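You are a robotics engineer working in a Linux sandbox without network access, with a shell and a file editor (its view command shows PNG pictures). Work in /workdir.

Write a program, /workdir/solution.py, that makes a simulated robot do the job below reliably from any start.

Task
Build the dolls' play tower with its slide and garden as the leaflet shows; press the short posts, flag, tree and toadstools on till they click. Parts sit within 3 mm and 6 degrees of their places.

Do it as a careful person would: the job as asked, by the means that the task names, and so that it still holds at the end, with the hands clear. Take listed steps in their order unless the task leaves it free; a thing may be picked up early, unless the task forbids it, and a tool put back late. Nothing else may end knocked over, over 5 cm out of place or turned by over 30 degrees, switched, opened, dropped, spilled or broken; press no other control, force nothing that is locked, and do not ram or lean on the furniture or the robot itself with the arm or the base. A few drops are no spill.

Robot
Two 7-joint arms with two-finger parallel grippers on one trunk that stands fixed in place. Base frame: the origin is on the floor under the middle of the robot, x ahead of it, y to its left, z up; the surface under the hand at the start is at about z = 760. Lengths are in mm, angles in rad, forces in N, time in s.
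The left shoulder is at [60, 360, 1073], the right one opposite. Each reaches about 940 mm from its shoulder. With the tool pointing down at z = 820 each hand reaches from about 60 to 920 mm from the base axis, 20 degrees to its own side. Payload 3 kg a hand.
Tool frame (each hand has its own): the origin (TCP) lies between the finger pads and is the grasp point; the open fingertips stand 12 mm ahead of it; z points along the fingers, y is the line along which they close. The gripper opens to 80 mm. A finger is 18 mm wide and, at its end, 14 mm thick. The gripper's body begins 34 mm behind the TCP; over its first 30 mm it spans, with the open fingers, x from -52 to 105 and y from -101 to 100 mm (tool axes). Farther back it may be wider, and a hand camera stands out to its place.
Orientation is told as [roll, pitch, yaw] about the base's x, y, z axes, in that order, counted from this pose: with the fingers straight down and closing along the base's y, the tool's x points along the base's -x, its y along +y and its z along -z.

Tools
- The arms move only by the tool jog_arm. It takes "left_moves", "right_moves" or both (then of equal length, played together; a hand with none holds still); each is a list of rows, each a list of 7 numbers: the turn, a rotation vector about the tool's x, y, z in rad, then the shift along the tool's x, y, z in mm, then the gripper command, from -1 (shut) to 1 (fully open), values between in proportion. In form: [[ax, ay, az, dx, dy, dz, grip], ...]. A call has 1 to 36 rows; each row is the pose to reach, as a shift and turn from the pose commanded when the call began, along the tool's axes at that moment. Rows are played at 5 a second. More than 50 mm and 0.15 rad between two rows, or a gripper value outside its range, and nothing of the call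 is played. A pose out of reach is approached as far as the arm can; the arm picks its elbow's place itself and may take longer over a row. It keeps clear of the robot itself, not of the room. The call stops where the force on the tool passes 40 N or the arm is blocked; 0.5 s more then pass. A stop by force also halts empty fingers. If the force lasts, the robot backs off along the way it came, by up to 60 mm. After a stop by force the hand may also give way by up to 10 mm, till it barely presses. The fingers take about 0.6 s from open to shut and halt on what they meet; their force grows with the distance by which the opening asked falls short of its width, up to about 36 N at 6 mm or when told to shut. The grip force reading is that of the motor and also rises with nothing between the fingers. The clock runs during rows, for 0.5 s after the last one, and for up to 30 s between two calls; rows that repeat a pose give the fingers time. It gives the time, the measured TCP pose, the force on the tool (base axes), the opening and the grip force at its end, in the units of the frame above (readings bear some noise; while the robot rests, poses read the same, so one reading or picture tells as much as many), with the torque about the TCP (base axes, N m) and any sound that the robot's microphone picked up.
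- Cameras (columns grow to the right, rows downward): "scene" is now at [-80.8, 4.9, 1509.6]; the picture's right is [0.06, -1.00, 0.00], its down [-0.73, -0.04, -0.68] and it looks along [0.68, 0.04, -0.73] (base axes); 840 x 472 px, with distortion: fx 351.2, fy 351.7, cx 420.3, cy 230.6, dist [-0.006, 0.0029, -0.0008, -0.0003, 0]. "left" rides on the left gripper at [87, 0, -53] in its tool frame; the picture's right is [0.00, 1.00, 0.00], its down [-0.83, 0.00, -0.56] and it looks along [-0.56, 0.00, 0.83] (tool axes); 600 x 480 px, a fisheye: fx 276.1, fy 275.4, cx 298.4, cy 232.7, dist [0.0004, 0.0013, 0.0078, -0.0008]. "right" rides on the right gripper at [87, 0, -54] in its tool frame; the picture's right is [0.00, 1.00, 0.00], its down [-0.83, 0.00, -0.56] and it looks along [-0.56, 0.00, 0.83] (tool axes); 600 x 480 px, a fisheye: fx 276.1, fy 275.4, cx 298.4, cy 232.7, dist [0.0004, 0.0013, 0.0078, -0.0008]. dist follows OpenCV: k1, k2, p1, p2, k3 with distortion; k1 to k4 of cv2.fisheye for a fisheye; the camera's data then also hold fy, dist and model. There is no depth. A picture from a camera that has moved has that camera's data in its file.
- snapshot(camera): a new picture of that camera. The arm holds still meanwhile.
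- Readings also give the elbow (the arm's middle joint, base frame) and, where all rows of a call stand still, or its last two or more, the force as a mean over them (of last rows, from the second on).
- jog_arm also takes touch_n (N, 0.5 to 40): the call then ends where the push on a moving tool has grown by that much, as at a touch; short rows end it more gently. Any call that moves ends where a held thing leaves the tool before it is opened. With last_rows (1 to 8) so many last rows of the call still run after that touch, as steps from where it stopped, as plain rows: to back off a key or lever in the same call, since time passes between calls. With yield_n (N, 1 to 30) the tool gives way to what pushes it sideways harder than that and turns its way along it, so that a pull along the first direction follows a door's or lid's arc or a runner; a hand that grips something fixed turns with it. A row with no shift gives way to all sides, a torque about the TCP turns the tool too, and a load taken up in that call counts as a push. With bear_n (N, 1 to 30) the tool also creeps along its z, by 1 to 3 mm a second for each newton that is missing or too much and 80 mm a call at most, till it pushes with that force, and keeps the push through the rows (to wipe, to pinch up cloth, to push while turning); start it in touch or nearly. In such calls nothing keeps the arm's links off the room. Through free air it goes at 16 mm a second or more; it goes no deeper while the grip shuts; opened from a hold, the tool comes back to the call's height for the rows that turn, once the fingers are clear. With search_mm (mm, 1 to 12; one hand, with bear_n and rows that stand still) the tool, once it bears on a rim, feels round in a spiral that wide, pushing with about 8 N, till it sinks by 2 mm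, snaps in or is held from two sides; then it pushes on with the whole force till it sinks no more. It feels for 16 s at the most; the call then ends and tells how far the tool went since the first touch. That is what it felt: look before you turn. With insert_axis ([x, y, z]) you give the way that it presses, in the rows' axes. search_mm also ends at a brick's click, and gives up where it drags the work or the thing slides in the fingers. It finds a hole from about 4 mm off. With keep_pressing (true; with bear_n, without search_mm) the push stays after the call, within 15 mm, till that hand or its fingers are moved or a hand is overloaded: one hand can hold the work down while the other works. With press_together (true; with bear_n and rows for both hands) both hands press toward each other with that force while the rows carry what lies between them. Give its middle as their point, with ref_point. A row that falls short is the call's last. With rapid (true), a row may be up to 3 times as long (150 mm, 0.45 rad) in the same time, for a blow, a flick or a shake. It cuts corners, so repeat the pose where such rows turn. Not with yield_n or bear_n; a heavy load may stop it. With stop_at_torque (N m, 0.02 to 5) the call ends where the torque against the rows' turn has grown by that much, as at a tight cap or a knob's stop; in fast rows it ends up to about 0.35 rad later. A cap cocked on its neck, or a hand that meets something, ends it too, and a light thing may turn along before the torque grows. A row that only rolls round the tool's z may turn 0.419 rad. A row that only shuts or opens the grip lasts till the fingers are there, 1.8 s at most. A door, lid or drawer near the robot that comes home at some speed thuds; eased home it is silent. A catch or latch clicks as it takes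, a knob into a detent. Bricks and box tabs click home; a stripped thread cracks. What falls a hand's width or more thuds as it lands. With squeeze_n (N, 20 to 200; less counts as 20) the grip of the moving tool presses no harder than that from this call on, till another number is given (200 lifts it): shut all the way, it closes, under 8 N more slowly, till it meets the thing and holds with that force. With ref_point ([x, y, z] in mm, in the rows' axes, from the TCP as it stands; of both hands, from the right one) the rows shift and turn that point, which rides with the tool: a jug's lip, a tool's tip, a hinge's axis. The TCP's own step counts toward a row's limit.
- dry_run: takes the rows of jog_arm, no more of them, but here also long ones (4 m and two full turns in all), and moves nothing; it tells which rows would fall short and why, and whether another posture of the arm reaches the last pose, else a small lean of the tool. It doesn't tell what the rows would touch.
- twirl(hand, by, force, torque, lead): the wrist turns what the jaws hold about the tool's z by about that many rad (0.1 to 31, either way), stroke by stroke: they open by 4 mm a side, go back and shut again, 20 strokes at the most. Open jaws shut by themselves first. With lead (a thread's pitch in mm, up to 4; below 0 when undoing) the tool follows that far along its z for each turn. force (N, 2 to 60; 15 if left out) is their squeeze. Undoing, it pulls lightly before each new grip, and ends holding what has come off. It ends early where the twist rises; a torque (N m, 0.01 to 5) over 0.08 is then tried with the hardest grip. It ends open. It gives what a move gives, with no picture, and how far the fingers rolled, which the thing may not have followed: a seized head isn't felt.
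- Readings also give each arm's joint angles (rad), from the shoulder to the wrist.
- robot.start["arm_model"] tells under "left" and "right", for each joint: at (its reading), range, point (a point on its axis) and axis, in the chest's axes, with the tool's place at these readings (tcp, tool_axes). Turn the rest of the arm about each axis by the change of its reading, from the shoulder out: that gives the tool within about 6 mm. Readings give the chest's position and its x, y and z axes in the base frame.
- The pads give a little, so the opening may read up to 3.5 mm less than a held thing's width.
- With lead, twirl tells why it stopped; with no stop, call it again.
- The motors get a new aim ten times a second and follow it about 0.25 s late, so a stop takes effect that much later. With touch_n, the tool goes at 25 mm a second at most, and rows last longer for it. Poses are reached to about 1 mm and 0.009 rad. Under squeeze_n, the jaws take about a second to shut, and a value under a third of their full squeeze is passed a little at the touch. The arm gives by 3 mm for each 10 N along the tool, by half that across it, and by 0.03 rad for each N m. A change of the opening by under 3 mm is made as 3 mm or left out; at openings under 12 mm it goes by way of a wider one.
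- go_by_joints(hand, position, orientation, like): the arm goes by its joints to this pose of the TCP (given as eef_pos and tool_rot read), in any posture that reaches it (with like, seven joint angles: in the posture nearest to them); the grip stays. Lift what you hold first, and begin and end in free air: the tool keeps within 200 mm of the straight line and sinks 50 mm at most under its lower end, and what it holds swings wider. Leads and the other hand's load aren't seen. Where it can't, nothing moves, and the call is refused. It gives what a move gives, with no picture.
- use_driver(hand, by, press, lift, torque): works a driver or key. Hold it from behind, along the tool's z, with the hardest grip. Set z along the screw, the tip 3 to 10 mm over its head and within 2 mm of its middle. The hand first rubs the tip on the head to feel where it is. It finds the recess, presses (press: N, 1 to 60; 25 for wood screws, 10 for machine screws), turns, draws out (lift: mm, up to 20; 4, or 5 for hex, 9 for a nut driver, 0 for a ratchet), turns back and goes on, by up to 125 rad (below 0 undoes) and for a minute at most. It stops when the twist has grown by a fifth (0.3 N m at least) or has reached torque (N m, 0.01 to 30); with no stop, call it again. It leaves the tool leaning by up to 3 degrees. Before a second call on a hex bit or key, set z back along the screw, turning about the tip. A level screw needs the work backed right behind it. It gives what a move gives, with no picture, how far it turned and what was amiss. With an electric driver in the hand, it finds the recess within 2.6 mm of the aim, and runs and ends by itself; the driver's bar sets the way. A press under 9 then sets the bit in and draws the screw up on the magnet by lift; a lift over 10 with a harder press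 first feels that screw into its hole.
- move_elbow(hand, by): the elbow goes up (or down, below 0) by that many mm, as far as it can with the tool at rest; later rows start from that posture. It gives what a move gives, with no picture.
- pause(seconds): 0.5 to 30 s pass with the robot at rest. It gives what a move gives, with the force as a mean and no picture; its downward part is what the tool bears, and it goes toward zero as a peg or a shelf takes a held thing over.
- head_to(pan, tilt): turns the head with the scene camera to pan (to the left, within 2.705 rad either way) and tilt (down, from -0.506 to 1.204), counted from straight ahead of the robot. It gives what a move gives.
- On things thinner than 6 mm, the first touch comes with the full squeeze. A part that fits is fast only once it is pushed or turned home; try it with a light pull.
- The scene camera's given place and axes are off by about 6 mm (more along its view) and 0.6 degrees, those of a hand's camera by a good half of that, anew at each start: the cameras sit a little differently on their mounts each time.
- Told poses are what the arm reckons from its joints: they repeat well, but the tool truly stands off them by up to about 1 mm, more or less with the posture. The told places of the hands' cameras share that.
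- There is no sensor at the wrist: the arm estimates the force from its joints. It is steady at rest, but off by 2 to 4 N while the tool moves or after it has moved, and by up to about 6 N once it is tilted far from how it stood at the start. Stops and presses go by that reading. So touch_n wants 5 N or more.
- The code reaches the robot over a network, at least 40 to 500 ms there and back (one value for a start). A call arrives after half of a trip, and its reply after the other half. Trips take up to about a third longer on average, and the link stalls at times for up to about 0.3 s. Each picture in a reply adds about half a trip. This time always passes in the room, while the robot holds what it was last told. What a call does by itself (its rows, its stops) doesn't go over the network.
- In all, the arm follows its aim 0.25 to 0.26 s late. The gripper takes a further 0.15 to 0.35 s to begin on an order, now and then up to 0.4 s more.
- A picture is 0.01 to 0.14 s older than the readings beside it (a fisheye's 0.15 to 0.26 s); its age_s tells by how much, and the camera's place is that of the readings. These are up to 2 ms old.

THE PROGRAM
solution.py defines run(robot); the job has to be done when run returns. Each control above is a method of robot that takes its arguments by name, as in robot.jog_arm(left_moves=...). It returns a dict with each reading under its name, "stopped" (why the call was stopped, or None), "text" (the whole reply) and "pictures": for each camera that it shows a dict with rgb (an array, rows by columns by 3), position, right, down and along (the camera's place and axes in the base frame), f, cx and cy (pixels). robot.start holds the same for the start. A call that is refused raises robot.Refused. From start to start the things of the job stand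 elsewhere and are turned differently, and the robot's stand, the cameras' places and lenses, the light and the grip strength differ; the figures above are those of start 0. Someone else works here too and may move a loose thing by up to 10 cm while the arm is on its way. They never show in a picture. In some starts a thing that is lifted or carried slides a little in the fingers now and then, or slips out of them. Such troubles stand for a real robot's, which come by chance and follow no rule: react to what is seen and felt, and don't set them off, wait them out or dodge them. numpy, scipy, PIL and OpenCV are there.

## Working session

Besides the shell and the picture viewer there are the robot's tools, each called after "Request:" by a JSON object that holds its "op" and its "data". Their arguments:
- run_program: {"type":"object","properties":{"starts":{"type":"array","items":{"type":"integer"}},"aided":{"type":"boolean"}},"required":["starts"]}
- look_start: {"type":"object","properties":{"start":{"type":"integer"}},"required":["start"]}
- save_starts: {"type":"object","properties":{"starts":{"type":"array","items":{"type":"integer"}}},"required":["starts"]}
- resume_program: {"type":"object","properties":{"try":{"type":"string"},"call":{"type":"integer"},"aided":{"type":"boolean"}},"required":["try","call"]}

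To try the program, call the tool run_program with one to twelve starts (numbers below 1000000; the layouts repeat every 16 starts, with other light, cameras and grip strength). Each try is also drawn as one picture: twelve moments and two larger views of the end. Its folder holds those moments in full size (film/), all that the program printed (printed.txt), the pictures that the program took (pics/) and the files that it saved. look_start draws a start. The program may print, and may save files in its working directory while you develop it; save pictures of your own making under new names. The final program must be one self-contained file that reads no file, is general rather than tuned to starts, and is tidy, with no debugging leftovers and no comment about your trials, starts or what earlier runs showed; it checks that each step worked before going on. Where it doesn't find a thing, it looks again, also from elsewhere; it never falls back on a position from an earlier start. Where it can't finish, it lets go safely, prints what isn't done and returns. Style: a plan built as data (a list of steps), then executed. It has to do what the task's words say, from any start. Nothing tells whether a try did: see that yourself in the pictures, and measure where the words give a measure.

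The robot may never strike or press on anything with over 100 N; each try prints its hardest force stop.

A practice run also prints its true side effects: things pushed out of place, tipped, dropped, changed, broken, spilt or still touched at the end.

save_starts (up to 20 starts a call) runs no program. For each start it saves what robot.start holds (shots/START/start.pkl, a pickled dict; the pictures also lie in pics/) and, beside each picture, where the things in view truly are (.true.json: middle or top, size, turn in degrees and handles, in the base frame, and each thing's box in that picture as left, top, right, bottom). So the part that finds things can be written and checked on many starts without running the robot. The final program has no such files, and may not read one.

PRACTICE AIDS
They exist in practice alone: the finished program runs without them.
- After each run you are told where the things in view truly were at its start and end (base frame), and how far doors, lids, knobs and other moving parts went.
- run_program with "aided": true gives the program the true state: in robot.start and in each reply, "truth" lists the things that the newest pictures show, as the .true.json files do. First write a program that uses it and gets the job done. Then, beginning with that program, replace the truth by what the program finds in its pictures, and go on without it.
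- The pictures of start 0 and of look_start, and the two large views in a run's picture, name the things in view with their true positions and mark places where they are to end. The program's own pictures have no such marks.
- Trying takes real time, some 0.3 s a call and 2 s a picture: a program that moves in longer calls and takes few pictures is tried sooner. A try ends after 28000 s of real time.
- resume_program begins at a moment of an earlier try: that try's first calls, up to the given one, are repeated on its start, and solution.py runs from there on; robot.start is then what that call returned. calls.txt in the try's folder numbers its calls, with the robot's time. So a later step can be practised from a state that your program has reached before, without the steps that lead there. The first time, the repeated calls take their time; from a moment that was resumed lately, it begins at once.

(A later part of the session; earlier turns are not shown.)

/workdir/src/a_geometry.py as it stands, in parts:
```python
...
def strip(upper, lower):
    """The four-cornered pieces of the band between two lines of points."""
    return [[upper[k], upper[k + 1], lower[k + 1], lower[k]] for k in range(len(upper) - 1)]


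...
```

Request:
{"op": "run_program", "data": {"starts": [112,97,114,115,148,101,118,103]}}

```text
start 112: the program ran to its end; ended at 1231 s after 577 calls; force stops 0; side effects: none; picture: runs/059_start112/film.png
truly, at the start (base frame, mm): tower lawn plate middle [542.0, 108.0, 770.0], turned -3.0 degrees; toy sandpit middle [704.0, -189.0, 773.0], turned -91.0 degrees; tall post middle [550.0, 404.0, 808.0], turned -90.0 degrees; tall post middle [550.0, 360.0, 808.0], turned -90.0 degrees; tall post middle [550.0, 316.0, 808.0], turned -90.0 degrees; tall post middle [550.0, 272.0, 808.0], turned -90.0 degrees; tower deck middle [638.0, 368.0, 776.0], turned -90.0 degrees; slide chute middle [796.0, -147.0, 804.0], turned -91.0 degrees; toy ladder middle [707.0, -99.0, 804.0], turned 89.0 degrees; toy railing middle [638.0, 274.0, 787.0], turned 0.0 degrees; toy railing middle [776.0, 274.0, 787.0], turned 0.0 degrees; tower roof middle [776.0, 366.0, 794.0], turned -90.0 degrees; short post middle [505.0, 404.0, 804.0], turned -90.0 degrees; short post middle [505.0, 360.0, 804.0], turned -90.0 degrees; short post middle [505.0, 316.0, 804.0], turned -90.0 degrees; short post middle [505.0, 272.0, 804.0], turned -90.0 degrees
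truly, at the end (base frame, mm): tower lawn plate middle [539.0, 105.0, 770.0], turned -3.0 degrees; toy sandpit middle [503.0, 128.0, 777.0], turned -3.0 degrees; tall post middle [544.0, 167.0, 878.0], turned 163.0 degrees; tall post middle [465.0, 170.0, 878.0], turned -62.0 degrees; tall post middle [461.0, 91.0, 878.0], turned -78.0 degrees; tall post middle [541.0, 87.0, 878.0], turned -151.0 degrees; tower deck middle [503.0, 128.0, 829.0], turned 87.0 degrees; slide chute middle [604.0, 123.0, 808.0], turned -3.0 degrees; toy ladder middle [440.0, 131.0, 808.0], turned 177.0 degrees; toy railing middle [500.0, 86.0, 847.0], turned 177.0 degrees; toy railing middle [504.0, 171.0, 847.0], turned -3.0 degrees; tower roof middle [502.0, 129.0, 944.0], turned 177.0 degrees; short post middle [545.0, 167.0, 809.0], turned -122.0 degrees; short post middle [541.0, 87.0, 809.0], turned 162.0 degrees; short post middle [465.0, 171.0, 809.0], turned -78.0 degrees; short post middle [461.0, 91.0, 809.0], turned -153.0 degrees
The play tower is built.

start 97: the program ran to its end; ended at 1333 s after 620 calls; force stops 0; side effects: none; picture: runs/059_start97/film.png
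truly, at the start (base frame, mm): tower lawn plate middle [692.0, -23.0, 770.0], turned -167.0 degrees; toy sandpit middle [757.0, -304.0, 773.0], turned -88.0 degrees; tall post middle [597.0, 305.0, 808.0], turned -91.0 degrees; tall post middle [597.0, 261.0, 808.0], turned -91.0 degrees; tall post middle [596.0, 217.0, 808.0], turned -91.0 degrees; tall post middle [596.0, 173.0, 808.0], turned -91.0 degrees; tower deck middle [685.0, 268.0, 776.0], turned -91.0 degrees; slide chute middle [846.0, -257.0, 804.0], turned -88.0 degrees; toy ladder middle [754.0, -214.0, 804.0], turned 92.0 degrees; toy railing middle [684.0, 174.0, 787.0], turned -1.0 degrees; toy railing middle [822.0, 172.0, 787.0], turned -1.0 degrees; tower roof middle [823.0, 264.0, 794.0], turned -91.0 degrees; short post middle [552.0, 306.0, 804.0], turned -91.0 degrees; short post middle [552.0, 262.0, 804.0], turned -91.0 degrees; short post middle [551.0, 218.0, 804.0], turned -91.0 degrees; short post middle [551.0, 174.0, 804.0], turned -91.0 degrees
truly, at the end (base frame, mm): tower lawn plate middle [686.0, -21.0, 770.0], turned -167.0 degrees; toy sandpit middle [728.0, -34.0, 777.0], turned -166.0 degrees; tall post middle [698.0, -82.0, 878.0], turned -166.0 degrees; tall post middle [680.0, -4.0, 878.0], turned -166.0 degrees; tall post middle [758.0, 14.0, 878.0], turned -49.0 degrees; tall post middle [776.0, -64.0, 878.0], turned -80.0 degrees; tower deck middle [728.0, -33.0, 829.0], turned 103.0 degrees; slide chute middle [630.0, -56.0, 808.0], turned -167.0 degrees; toy ladder middle [789.0, -19.0, 808.0], turned 13.0 degrees; toy railing middle [719.0, 8.0, 847.0], turned -167.0 degrees; toy railing middle [738.0, -75.0, 847.0], turned 13.0 degrees; tower roof middle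 [728.0, -34.0, 944.0], turned -167.0 degrees; short post middle [698.0, -82.0, 809.0], turned -61.0 degrees; short post middle [680.0, -4.0, 809.0], turned -62.0 degrees; short post middle [776.0, -64.0, 809.0], turned -107.0 degrees; short post middle [758.0, 14.0, 809.0], turned -153.0 degrees
ladder: not where it was: ladder
The play tower is built.

start 114: the program ran to its end; ended at 1325 s after 598 calls; force stops 0; side effects: none; picture: runs/059_start114/film.png
truly, at the start (base frame, mm): tower lawn plate middle [557.0, 105.0, 770.0], turned 161.0 degrees; toy sandpit middle [772.0, -177.0, 773.0], turned -87.0 degrees; tall post middle [600.0, 404.0, 808.0], turned -90.0 degrees; tall post middle [600.0, 360.0, 808.0], turned -90.0 degrees; tall post middle [600.0, 316.0, 808.0], turned -90.0 degrees; tall post middle [600.0, 272.0, 808.0], turned -90.0 degrees; tower deck middle [688.0, 368.0, 776.0], turned -90.0 degrees; slide chute middle [859.0, -128.0, 804.0], turned -87.0 degrees; toy ladder middle [767.0, -87.0, 804.0], turned 93.0 degrees; toy railing middle [688.0, 274.0, 787.0], turned 0.0 degrees; toy railing middle [826.0, 274.0, 787.0], turned 0.0 degrees; tower roof middle [826.0, 366.0, 794.0], turned -90.0 degrees; short post middle [555.0, 404.0, 804.0], turned -90.0 degrees; short post middle [555.0, 360.0, 804.0], turned -90.0 degrees; short post middle [555.0, 316.0, 804.0], turned -90.0 degrees; short post middle [555.0, 272.0, 804.0], turned -90.0 degrees
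truly, at the end (base frame, mm): tower lawn plate middle [555.0, 106.0, 770.0], turned 162.0 degrees; toy sandpit middle [585.0, 74.0, 777.0], turned -18.0 degrees; tall post middle [534.0, 48.0, 878.0], turned -168.0 degrees; tall post middle [559.0, 124.0, 878.0], turned -79.0 degrees; tall post middle [635.0, 99.0, 878.0], turned -93.0 degrees; tall post middle [610.0, 23.0, 878.0], turned -78.0 degrees; tower deck middle [584.0, 74.0, 829.0], turned 72.0 degrees; slide chute middle [488.0, 104.0, 808.0], turned 162.0 degrees; toy ladder middle [644.0, 54.0, 808.0], turned -18.0 degrees; toy railing middle [598.0, 114.0, 847.0], turned 162.0 degrees; toy railing middle [571.0, 33.0, 847.0], turned -18.0 degrees; tower roof middle [585.0, 73.0, 944.0], turned 162.0 degrees; short post middle [534.0, 48.0, 809.0], turned 102.0 degrees; short post middle [610.0, 23.0, 809.0], turned -124.0 degrees; toy flag middle [578.0, 75.0, 985.0], turned 161.0 degrees; toy tree trunk middle [484.0, 185.0, 802.0], turned -61.0 degrees
The play tower is built.

start 115: the program ran to its end; ended at 1385 s after 638 calls; force stops 0; side effects: none; picture: runs/059_start115/film.png
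truly, at the start (base frame, mm): tower lawn plate middle [706.0, -9.0, 770.0], turned -24.0 degrees; toy sandpit middle [766.0, -304.0, 773.0], turned -88.0 degrees; tall post middle [621.0, 300.0, 808.0], turned -90.0 degrees; tall post middle [621.0, 256.0, 808.0], turned -90.0 degrees; tall post middle [621.0, 212.0, 808.0], turned -90.0 degrees; tall post middle [621.0, 168.0, 808.0], turned -90.0 degrees; tower deck middle [709.0, 264.0, 776.0], turned -90.0 degrees; slide chute middle [854.0, -255.0, 804.0], turned -88.0 degrees; toy ladder middle [762.0, -213.0, 804.0], turned 92.0 degrees; toy railing middle [709.0, 170.0, 787.0], turned 0.0 degrees; toy railing middle [847.0, 170.0, 787.0], turned 0.0 degrees; tower roof middle [847.0, 262.0, 794.0], turned -90.0 degrees; short post middle [576.0, 300.0, 804.0], turned -90.0 degrees; short post middle [576.0, 256.0, 804.0], turned -90.0 degrees; short post middle [576.0, 212.0, 804.0], turned -90.0 degrees; short post middle [576.0, 168.0, 804.0], turned -90.0 degrees
truly, at the end (base frame, mm): tower lawn plate middle [701.0, -5.0, 770.0], turned -24.0 degrees; toy sandpit middle [676.0, 31.0, 777.0], turned 156.0 degrees; tall post middle [728.0, 50.0, 878.0], turned -178.0 degrees; tall post middle [695.0, -22.0, 878.0], turned 138.0 degrees; tall post middle [622.0, 11.0, 878.0], turned -83.0 degrees; tall post middle [655.0, 84.0, 878.0], turned -86.0 degrees; tower deck middle [675.0, 30.0, 829.0], turned 66.0 degrees; slide chute middle [768.0, -12.0, 808.0], turned -24.0 degrees; toy ladder middle [618.0, 57.0, 808.0], turned 156.0 degrees; toy railing middle [658.0, -9.0, 847.0], turned 156.0 degrees; toy railing middle [693.0, 69.0, 847.0], turned -25.0 degrees; tower roof middle [675.0, 31.0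, 944.0], turned -115.0 degrees; short post middle [695.0, -22.0, 809.0], turned -145.0 degrees; short post middle [655.0, 84.0, 809.0], turned -83.0 degrees; short post middle [622.0, 11.0, 809.0], turned -98.0 degrees; toy flag middle [682.0, 28.0, 985.0], turned -24.0 degrees
sandpit: not where it was: ladder
The play tower is built.

start 148: the program ran to its end; ended at 1342 s after 598 calls; force stops 0; side effects: none; picture: runs/059_start148/film.png
truly, at the start (base frame, mm): tower lawn plate middle [630.0, -60.0, 770.0], turned -90.0 degrees; toy sandpit middle [758.0, -362.0, 773.0], turned -91.0 degrees; tall post middle [600.0, 254.0, 808.0], turned -90.0 degrees; tall post middle [600.0, 210.0, 808.0], turned -90.0 degrees; tall post middle [600.0, 166.0, 808.0], turned -90.0 degrees; tall post middle [600.0, 122.0, 808.0], turned -90.0 degrees; tower deck middle [688.0, 218.0, 776.0], turned -90.0 degrees; slide chute middle [849.0, -319.0, 804.0], turned -91.0 degrees; toy ladder middle [760.0, -271.0, 804.0], turned 89.0 degrees; toy railing middle [688.0, 124.0, 787.0], turned 0.0 degrees; toy railing middle [826.0, 124.0, 787.0], turned 0.0 degrees; tower roof middle [826.0, 216.0, 794.0], turned -90.0 degrees; short post middle [555.0, 254.0, 804.0], turned -90.0 degrees; short post middle [555.0, 210.0, 804.0], turned -90.0 degrees; short post middle [555.0, 166.0, 804.0], turned -90.0 degrees; short post middle [555.0, 122.0, 804.0], turned -90.0 degrees
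truly, at the end (base frame, mm): tower lawn plate middle [622.0, -64.0, 770.0], turned -89.0 degrees; toy sandpit middle [643.0, -25.0, 777.0], turned -89.0 degrees; tall post middle [684.0, -65.0, 878.0], turned -119.0 degrees; tall post middle [604.0, -66.0, 878.0], turned -89.0 degrees; tall post middle [683.0, 15.0, 878.0], turned -74.0 degrees; tall post middle [603.0, 14.0, 878.0], turned -104.0 degrees; tower deck middle [643.0, -25.0, 829.0], turned 91.0 degrees; slide chute middle [645.0, -127.0, 808.0], turned -89.0 degrees; toy ladder middle [642.0, 38.0, 808.0], turned 92.0 degrees; toy railing middle [686.0, -25.0, 847.0], turned 91.0 degrees; toy railing middle [601.0, -26.0, 847.0], turned 91.0 degrees; tower roof middle [643.0, -25.0, 944.0], turned -89.0 degrees; short post middle [604.0, -66.0, 809.0], turned -105.0 degrees; short post middle [683.0, 16.0, 809.0], turned -149.0 degrees; short post middle [603.0, 14.0, 809.0], turned -104.0 degrees; toy flag middle [643.0, -32.0, 985.0], turned -90.0 degrees
toadstool 1: not where it was: toadstool
The play tower is built.

start 101: the program ran to its end; ended at 1227 s after 567 calls; force stops 0; side effects: none; picture: runs/059_start101/film.png
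truly, at the start (base frame, mm): tower lawn plate middle [630.0, -26.0, 770.0], turned 2.0 degrees; toy sandpit middle [819.0, -310.0, 773.0], turned -84.0 degrees; tall post middle [651.0, 247.0, 808.0], turned -89.0 degrees; tall post middle [652.0, 203.0, 808.0], turned -89.0 degrees; tall post middle [653.0, 159.0, 808.0], turned -89.0 degrees; tall post middle [653.0, 115.0, 808.0], turned -89.0 degrees; tower deck middle [740.0, 213.0, 776.0], turned -89.0 degrees; slide chute middle [903.0, -256.0, 804.0], turned -84.0 degrees; toy ladder middle [809.0, -220.0, 804.0], turned 96.0 degrees; toy railing middle [741.0, 119.0, 787.0], turned 1.0 degrees; toy railing middle [879.0, 121.0, 787.0], turned 1.0 degrees; tower roof middle [878.0, 213.0, 794.0], turned -89.0 degrees; short post middle [606.0, 246.0, 804.0], turned -89.0 degrees; short post middle [607.0, 202.0, 804.0], turned -89.0 degrees; short post middle [608.0, 158.0, 804.0], turned -89.0 degrees; short post middle [608.0, 114.0, 804.0], turned -89.0 degrees
truly, at the end (base frame, mm): tower lawn plate middle [630.0, -26.0, 770.0], turned 2.0 degrees; toy sandpit middle [591.0, -6.0, 777.0], turned -178.0 degrees; tall post middle [630.0, 36.0, 878.0], turned -177.0 degrees; tall post middle [550.0, 33.0, 878.0], turned -73.0 degrees; tall post middle [553.0, -47.0, 878.0], turned -87.0 degrees; tall post middle [633.0, -44.0, 878.0], turned 2.0 degrees; tower deck middle [592.0, -5.0, 829.0], turned 2.0 degrees; slide chute middle [693.0, -1.0, 808.0], turned 2.0 degrees; toy ladder middle [529.0, -7.0, 808.0], turned -178.0 degrees; toy railing middle [593.0, -48.0, 847.0], turned -178.0 degrees; toy railing middle [590.0, 37.0, 847.0], turned -178.0 degrees; tower roof middle [591.0, -5.0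, 944.0], turned -88.0 degrees; short post middle [633.0, -44.0, 809.0], turned -100.0 degrees; short post middle [550.0, 33.0, 809.0], turned -71.0 degrees; short post middle [553.0, -47.0, 809.0], turned -72.0 degrees; toy flag middle [598.0, -5.0, 985.0], turned 2.0 degrees
The play tower is built.

start 118: the program ran to its end; ended at 1527 s after 621 calls; force stops 0; side effects: none; picture: runs/059_start118/film.png
truly, at the start (base frame, mm): tower lawn plate middle [613.0, 36.0, 770.0], turned -91.0 degrees; toy sandpit middle [755.0, -252.0, 773.0], turned -90.0 degrees; tall post middle [600.0, 348.0, 808.0], turned -91.0 degrees; tall post middle [599.0, 304.0, 808.0], turned -91.0 degrees; tall post middle [599.0, 260.0, 808.0], turned -91.0 degrees; tall post middle [598.0, 216.0, 808.0], turned -91.0 degrees; tower deck middle [687.0, 311.0, 776.0], turned -91.0 degrees; slide chute middle [845.0, -208.0, 804.0], turned -90.0 degrees; toy ladder middle [755.0, -162.0, 804.0], turned 90.0 degrees; toy railing middle [686.0, 217.0, 787.0], turned -1.0 degrees; toy railing middle [824.0, 215.0, 787.0], turned -1.0 degrees; tower roof middle [825.0, 307.0, 794.0], turned -91.0 degrees; short post middle [555.0, 349.0, 804.0], turned -91.0 degrees; short post middle [554.0, 305.0, 804.0], turned -91.0 degrees; short post middle [554.0, 261.0, 804.0], turned -91.0 degrees; short post middle [553.0, 217.0, 804.0], turned -91.0 degrees
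truly, at the end (base frame, mm): tower lawn plate middle [608.0, 37.0, 770.0], turned -90.0 degrees; toy sandpit middle [629.0, 75.0, 777.0], turned 91.0 degrees; tall post middle [670.0, 36.0, 878.0], turned -167.0 degrees; tall post middle [590.0, 35.0, 878.0], turned 178.0 degrees; tall post middle [669.0, 116.0, 878.0], turned -74.0 degrees; tall post middle [589.0, 115.0, 878.0], turned -75.0 degrees; tower deck middle [630.0, 75.0, 829.0], turned 90.0 degrees; slide chute middle [631.0, -26.0, 808.0], turned -90.0 degrees; toy ladder middle [629.0, 138.0, 808.0], turned 91.0 degrees; toy railing middle [672.0, 75.0, 847.0], turned -90.0 degrees; toy railing middle [587.0, 74.0, 847.0], turned -89.0 degrees; tower roof middle [630.0, 75.0, 944.0], turned -180.0 degrees; short post middle [590.0, 35.0, 809.0], turned -91.0 degrees; short post middle [670.0, 35.0, 809.0], turned -63.0 degrees; short post middle [589.0, 115.0, 809.0], turned -90.0 degrees; toy flag middle [630.0, 68.0, 985.0], turned -90.0 degrees
sandpit: stopped in row 4 (right hand): the held thing left the tool; the commanded pose is now the measured one
railing 1: stopped in row 4 (left hand): the held thing left the tool; the commanded pose is now the measured one
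The play tower is built.

start 103: the program ran to its end; ended at 1623 s after 728 calls; force stops 0; side effects: none; picture: runs/059_start103/film.png
truly, at the start (base frame, mm): tower lawn plate middle [614.0, -60.0, 770.0], turned -175.0 degrees; toy sandpit middle [765.0, -348.0, 773.0], turned -87.0 degrees; tall post middle [600.0, 254.0, 808.0], turned -90.0 degrees; tall post middle [600.0, 210.0, 808.0], turned -90.0 degrees; tall post middle [600.0, 166.0, 808.0], turned -90.0 degrees; tall post middle [600.0, 122.0, 808.0], turned -90.0 degrees; tower deck middle [688.0, 218.0, 776.0], turned -90.0 degrees; slide chute middle [852.0, -298.0, 804.0], turned -87.0 degrees; toy ladder middle [760.0, -257.0, 804.0], turned 93.0 degrees; toy railing middle [688.0, 124.0, 787.0], turned 0.0 degrees; toy railing middle [826.0, 124.0, 787.0], turned 0.0 degrees; tower roof middle [826.0, 216.0, 794.0], turned -90.0 degrees; short post middle [555.0, 254.0, 804.0], turned -90.0 degrees; short post middle [555.0, 210.0, 804.0], turned -90.0 degrees; short post middle [555.0, 166.0, 804.0], turned -90.0 degrees; short post middle [555.0, 122.0, 804.0], turned -90.0 degrees
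truly, at the end (base frame, mm): tower lawn plate middle [609.0, -60.0, 770.0], turned -173.0 degrees; toy sandpit middle [649.0, -78.0, 777.0], turned 97.0 degrees; tall post middle [614.0, -122.0, 878.0], turned 171.0 degrees; tall post middle [605.0, -43.0, 878.0], turned -84.0 degrees; tall post middle [693.0, -113.0, 878.0], turned -113.0 degrees; tall post middle [684.0, -34.0, 878.0], turned -158.0 degrees; tower deck middle [649.0, -78.0, 829.0], turned 97.0 degrees; slide chute middle [548.0, -89.0, 808.0], turned -173.0 degrees; toy ladder middle [712.0, -71.0, 808.0], turned 7.0 degrees; toy railing middle [644.0, -36.0, 847.0], turned -173.0 degrees; toy railing middle [654.0, -120.0, 847.0], turned 7.0 degrees; tower roof middle [649.0, -78.0, 944.0], turned -173.0 degrees; short post middle [614.0, -122.0, 809.0], turned -137.0 degrees; short post middle [605.0, -43.0, 809.0], turned -83.0 degrees; short post middle [693.0, -113.0, 809.0], turned -111.0 degrees; short post middle [684.0, -34.0, 809.0], turned -144.0 degrees
short post 1: not where it was: railing
ladder: stopped in row 14 (right hand): the held thing left the tool; the commanded pose is now the measured one
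The play tower is built.
```

```bash
cd /workdir && ls runs/059_start112 && cat dev/ends.py && python dev/ends.py 059 && cat > dev/chk.py <<'EOF'
"""offsets of the true end places (pasted) from their places on the plate"""
import numpy as np,sys
NOM={'sand':[(-38,22,90)],'post':[(-78,-18,0),(-78,62,0),(2,-18,0),(2,62,0)],'deck':[(-38,22,90)],'slide':[(63.6,22,360)],'ladder':[(-101,22,360,180)],
     'rail':[(-38,-21,180),(-38,65,180)],'roof':[(-38,22,90)],'flag':[(-31,22,360)],'trunk':[(92,-52,0)]}
for line in sys.stdin:
    if not line.strip(): continue
    name,*items=line.split('|'); px,py,pa=map(float,items[0].split()); c,s=np.cos(np.radians(pa)),np.sin(np.radians(pa)); out=[]
    for it in items[1:]:
        k,x,y,a=it.split(); dx,dy=float(x)-px,float(y)-py; u,v=c*dx+s*dy,-s*dx+c*dy
        n=min(NOM[k],key=lambda n:np.hypot(u-n[0],v-n[1])); d=np.hypot(u-n[0],v-n[1])
        t=(float(a)-pa-(n[3] if len(n)>3 else 0)+n[2]/2)%n[2]-n[2]/2 if n[2] else 0
        out.append((d,abs(t),k))
    print(name,'worst mm',max(out)[2],round(max(out)[0],1),'worst deg',max(o[1] for o in out),[f'{k}:{d:.1f}' for d,t,k in out])
EOF
python dev/chk.py <<'EOF'
112|539 105 -3|sand 503 128 -3|post 544 167 0|post 465 170 0|post 461 91 0|post 541 87 0|deck 503 128 87|slide 604 123 -3|ladder 440 131 177|rail 500 86 177|rail 504 171 -3|roof 502 129 177
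97|686 -21 -167|sand 728 -34 -166|post 698 -82 0|post 680 -4 0|post 758 14 0|post 776 -64 0|deck 728 -33 103|slide 630 -56 -167|ladder 789 -19 13|rail 719 8 -167|rail 738 -75 13|roof 728 -34 -167
114|555 106 162|sand 585 74 -18|post 534 48 0|post 559 124 0|post 635 99 0|post 610 23 0|deck 584 74 72|slide 488 104 162|ladder 644 54 -18|rail 598 114 162|rail 571 33 -18|roof 585 73 162|flag 578 75 161|trunk 484 185 0
115|701 -5 -24|sand 676 31 156|post 728 50 0|post 695 -22 0|post 622 11 0|post 655 84 0|deck 675 30 66|slide 768 -12 -24|ladder 618 57 156|rail 658 -9 156|rail 693 69 -25|roof 675 31 -115|flag 682 28 -24
148|622 -64 -89|sand 643 -25 -89|post 684 -65 0|post 604 -66 0|post 683 15 0|post 603 14 0|deck 643 -25 91|slide 645 -127 -89|ladder 642 38 92|rail 686 -25 91|rail 601 -26 91|roof 643 -25 -89|flag 643 -32 -90
101|630 -26 2|sand 591 -6 -178|post 630 36 0|post 550 33 0|post 553 -47 0|post 633 -44 0|deck 592 -5 2|slide 693 -1 2|ladder 529 -7 -178|rail 593 -48 -178|rail 590 37 -178|roof 591 -5 -88|flag 598 -5 2
118|608 37 -90|sand 629 75 91|post 670 36 0|post 590 35 0|post 669 116 0|post 589 115 0|deck 630 75 90|slide 631 -26 -90|ladder 629 138 91|rail 672 75 -90|rail 587 74 -89|roof 630 75 -180|flag 630 68 -90
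103|609 -60 -173|sand 649 -78 97|post 614 -122 0|post 605 -43 0|post 693 -113 0|post 684 -34 0|deck 649 -78 97|slide 548 -89 -173|ladder 712 -71 7|rail 644 -36 -173|rail 654 -120 7|roof 649 -78 -173
EOF
```

```text
calls.txt
film
film.png
pics
printed.txt
solution.py
import sys,glob,cv2,numpy as np
ims=[]
for d in sorted(glob.glob(f'/workdir/runs/{sys.argv[1]}_start*')):
    fs=sorted(glob.glob(d+'/pics/*.png')+glob.glob(d+'/pics/*.jpg'))[-4:]
    pair=[]
    for f in (fs[1],fs[3]):
        im=cv2.imread(f)[::-1,::-1]
        im=cv2.resize(np.ascontiguousarray(im[90:420,120:480]),(400,366),interpolation=cv2.INTER_CUBIC)
        cv2.putText(im,d.split('start')[1],(5,22),0,.8,(0,0,255),2); ims.append(im)
ims+=[np.zeros_like(ims[0])]*(-len(ims)%4)
cv2.imwrite('/workdir/pics/v.png',np.vstack([np.hstack(ims[i:i+4]) for i in range(0,len(ims),4)]))
112 worst mm ladder 1.4 worst deg 0.0 ['sand:1.2', 'post:0.3', 'post:1.2', 'post:0.8', 'post:0.9', 'deck:1.2', 'slide:0.7', 'ladder:1.4', 'rail:0.1', 'rail:1.0', 'roof:0.2']
97 worst mm slide 1.3 worst deg 1.0 ['sand:0.1', 'post:0.1', 'post:0.1', 'post:0.1', 'post:0.1', 'deck:0.9', 'slide:1.3', 'ladder:0.8', 'rail:0.7', 'rail:0.9', 'roof:0.1']
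114 worst mm trunk 1.2 worst deg 1.0 ['sand:0.9', 'post:0.4', 'post:0.4', 'post:0.3', 'post:0.1', 'deck:0.7', 'slide:0.8', 'ladder:0.3', 'rail:0.4', 'rail:0.6', 'roof:0.7', 'flag:0.6', 'trunk:1.2']
115 worst mm slide 1.2 worst deg 1.0 ['sand:0.9', 'post:0.8', 'post:0.6', 'post:0.8', 'post:0.6', 'deck:0.6', 'slide:1.2', 'ladder:0.9', 'rail:0.4', 'rail:0.9', 'roof:0.5', 'flag:0.5']
148 worst mm flag 0.8 worst deg 1.0 ['sand:0.7', 'post:0.1', 'post:0.3', 'post:0.4', 'post:0.5', 'deck:0.7', 'slide:0.2', 'ladder:0.7', 'rail:0.4', 'rail:0.8', 'roof:0.7', 'flag:0.8']
101 worst mm ladder 0.9 worst deg 0.0 ['sand:0.7', 'post:0.2', 'post:0.3', 'post:0.4', 'post:0.4', 'deck:0.8', 'slide:0.8', 'ladder:0.9', 'rail:0.4', 'rail:0.7', 'roof:0.4', 'flag:0.3']
118 worst mm post 1.4 worst deg 1.0 ['sand:1.0', 'post:1.0', 'post:0.0', 'post:1.4', 'post:1.0', 'deck:0.0', 'slide:1.2', 'ladder:1.0', 'rail:1.0', 'rail:1.0', 'roof:0.0', 'flag:0.0']
103 worst mm rail 1.5 worst deg 0.0 ['sand:0.9', 'post:0.6', 'post:0.6', 'post:1.4', 'post:1.4', 'deck:0.9', 'slide:0.8', 'ladder:1.5', 'rail:1.5', 'rail:0.6', 'roof:0.9']
```

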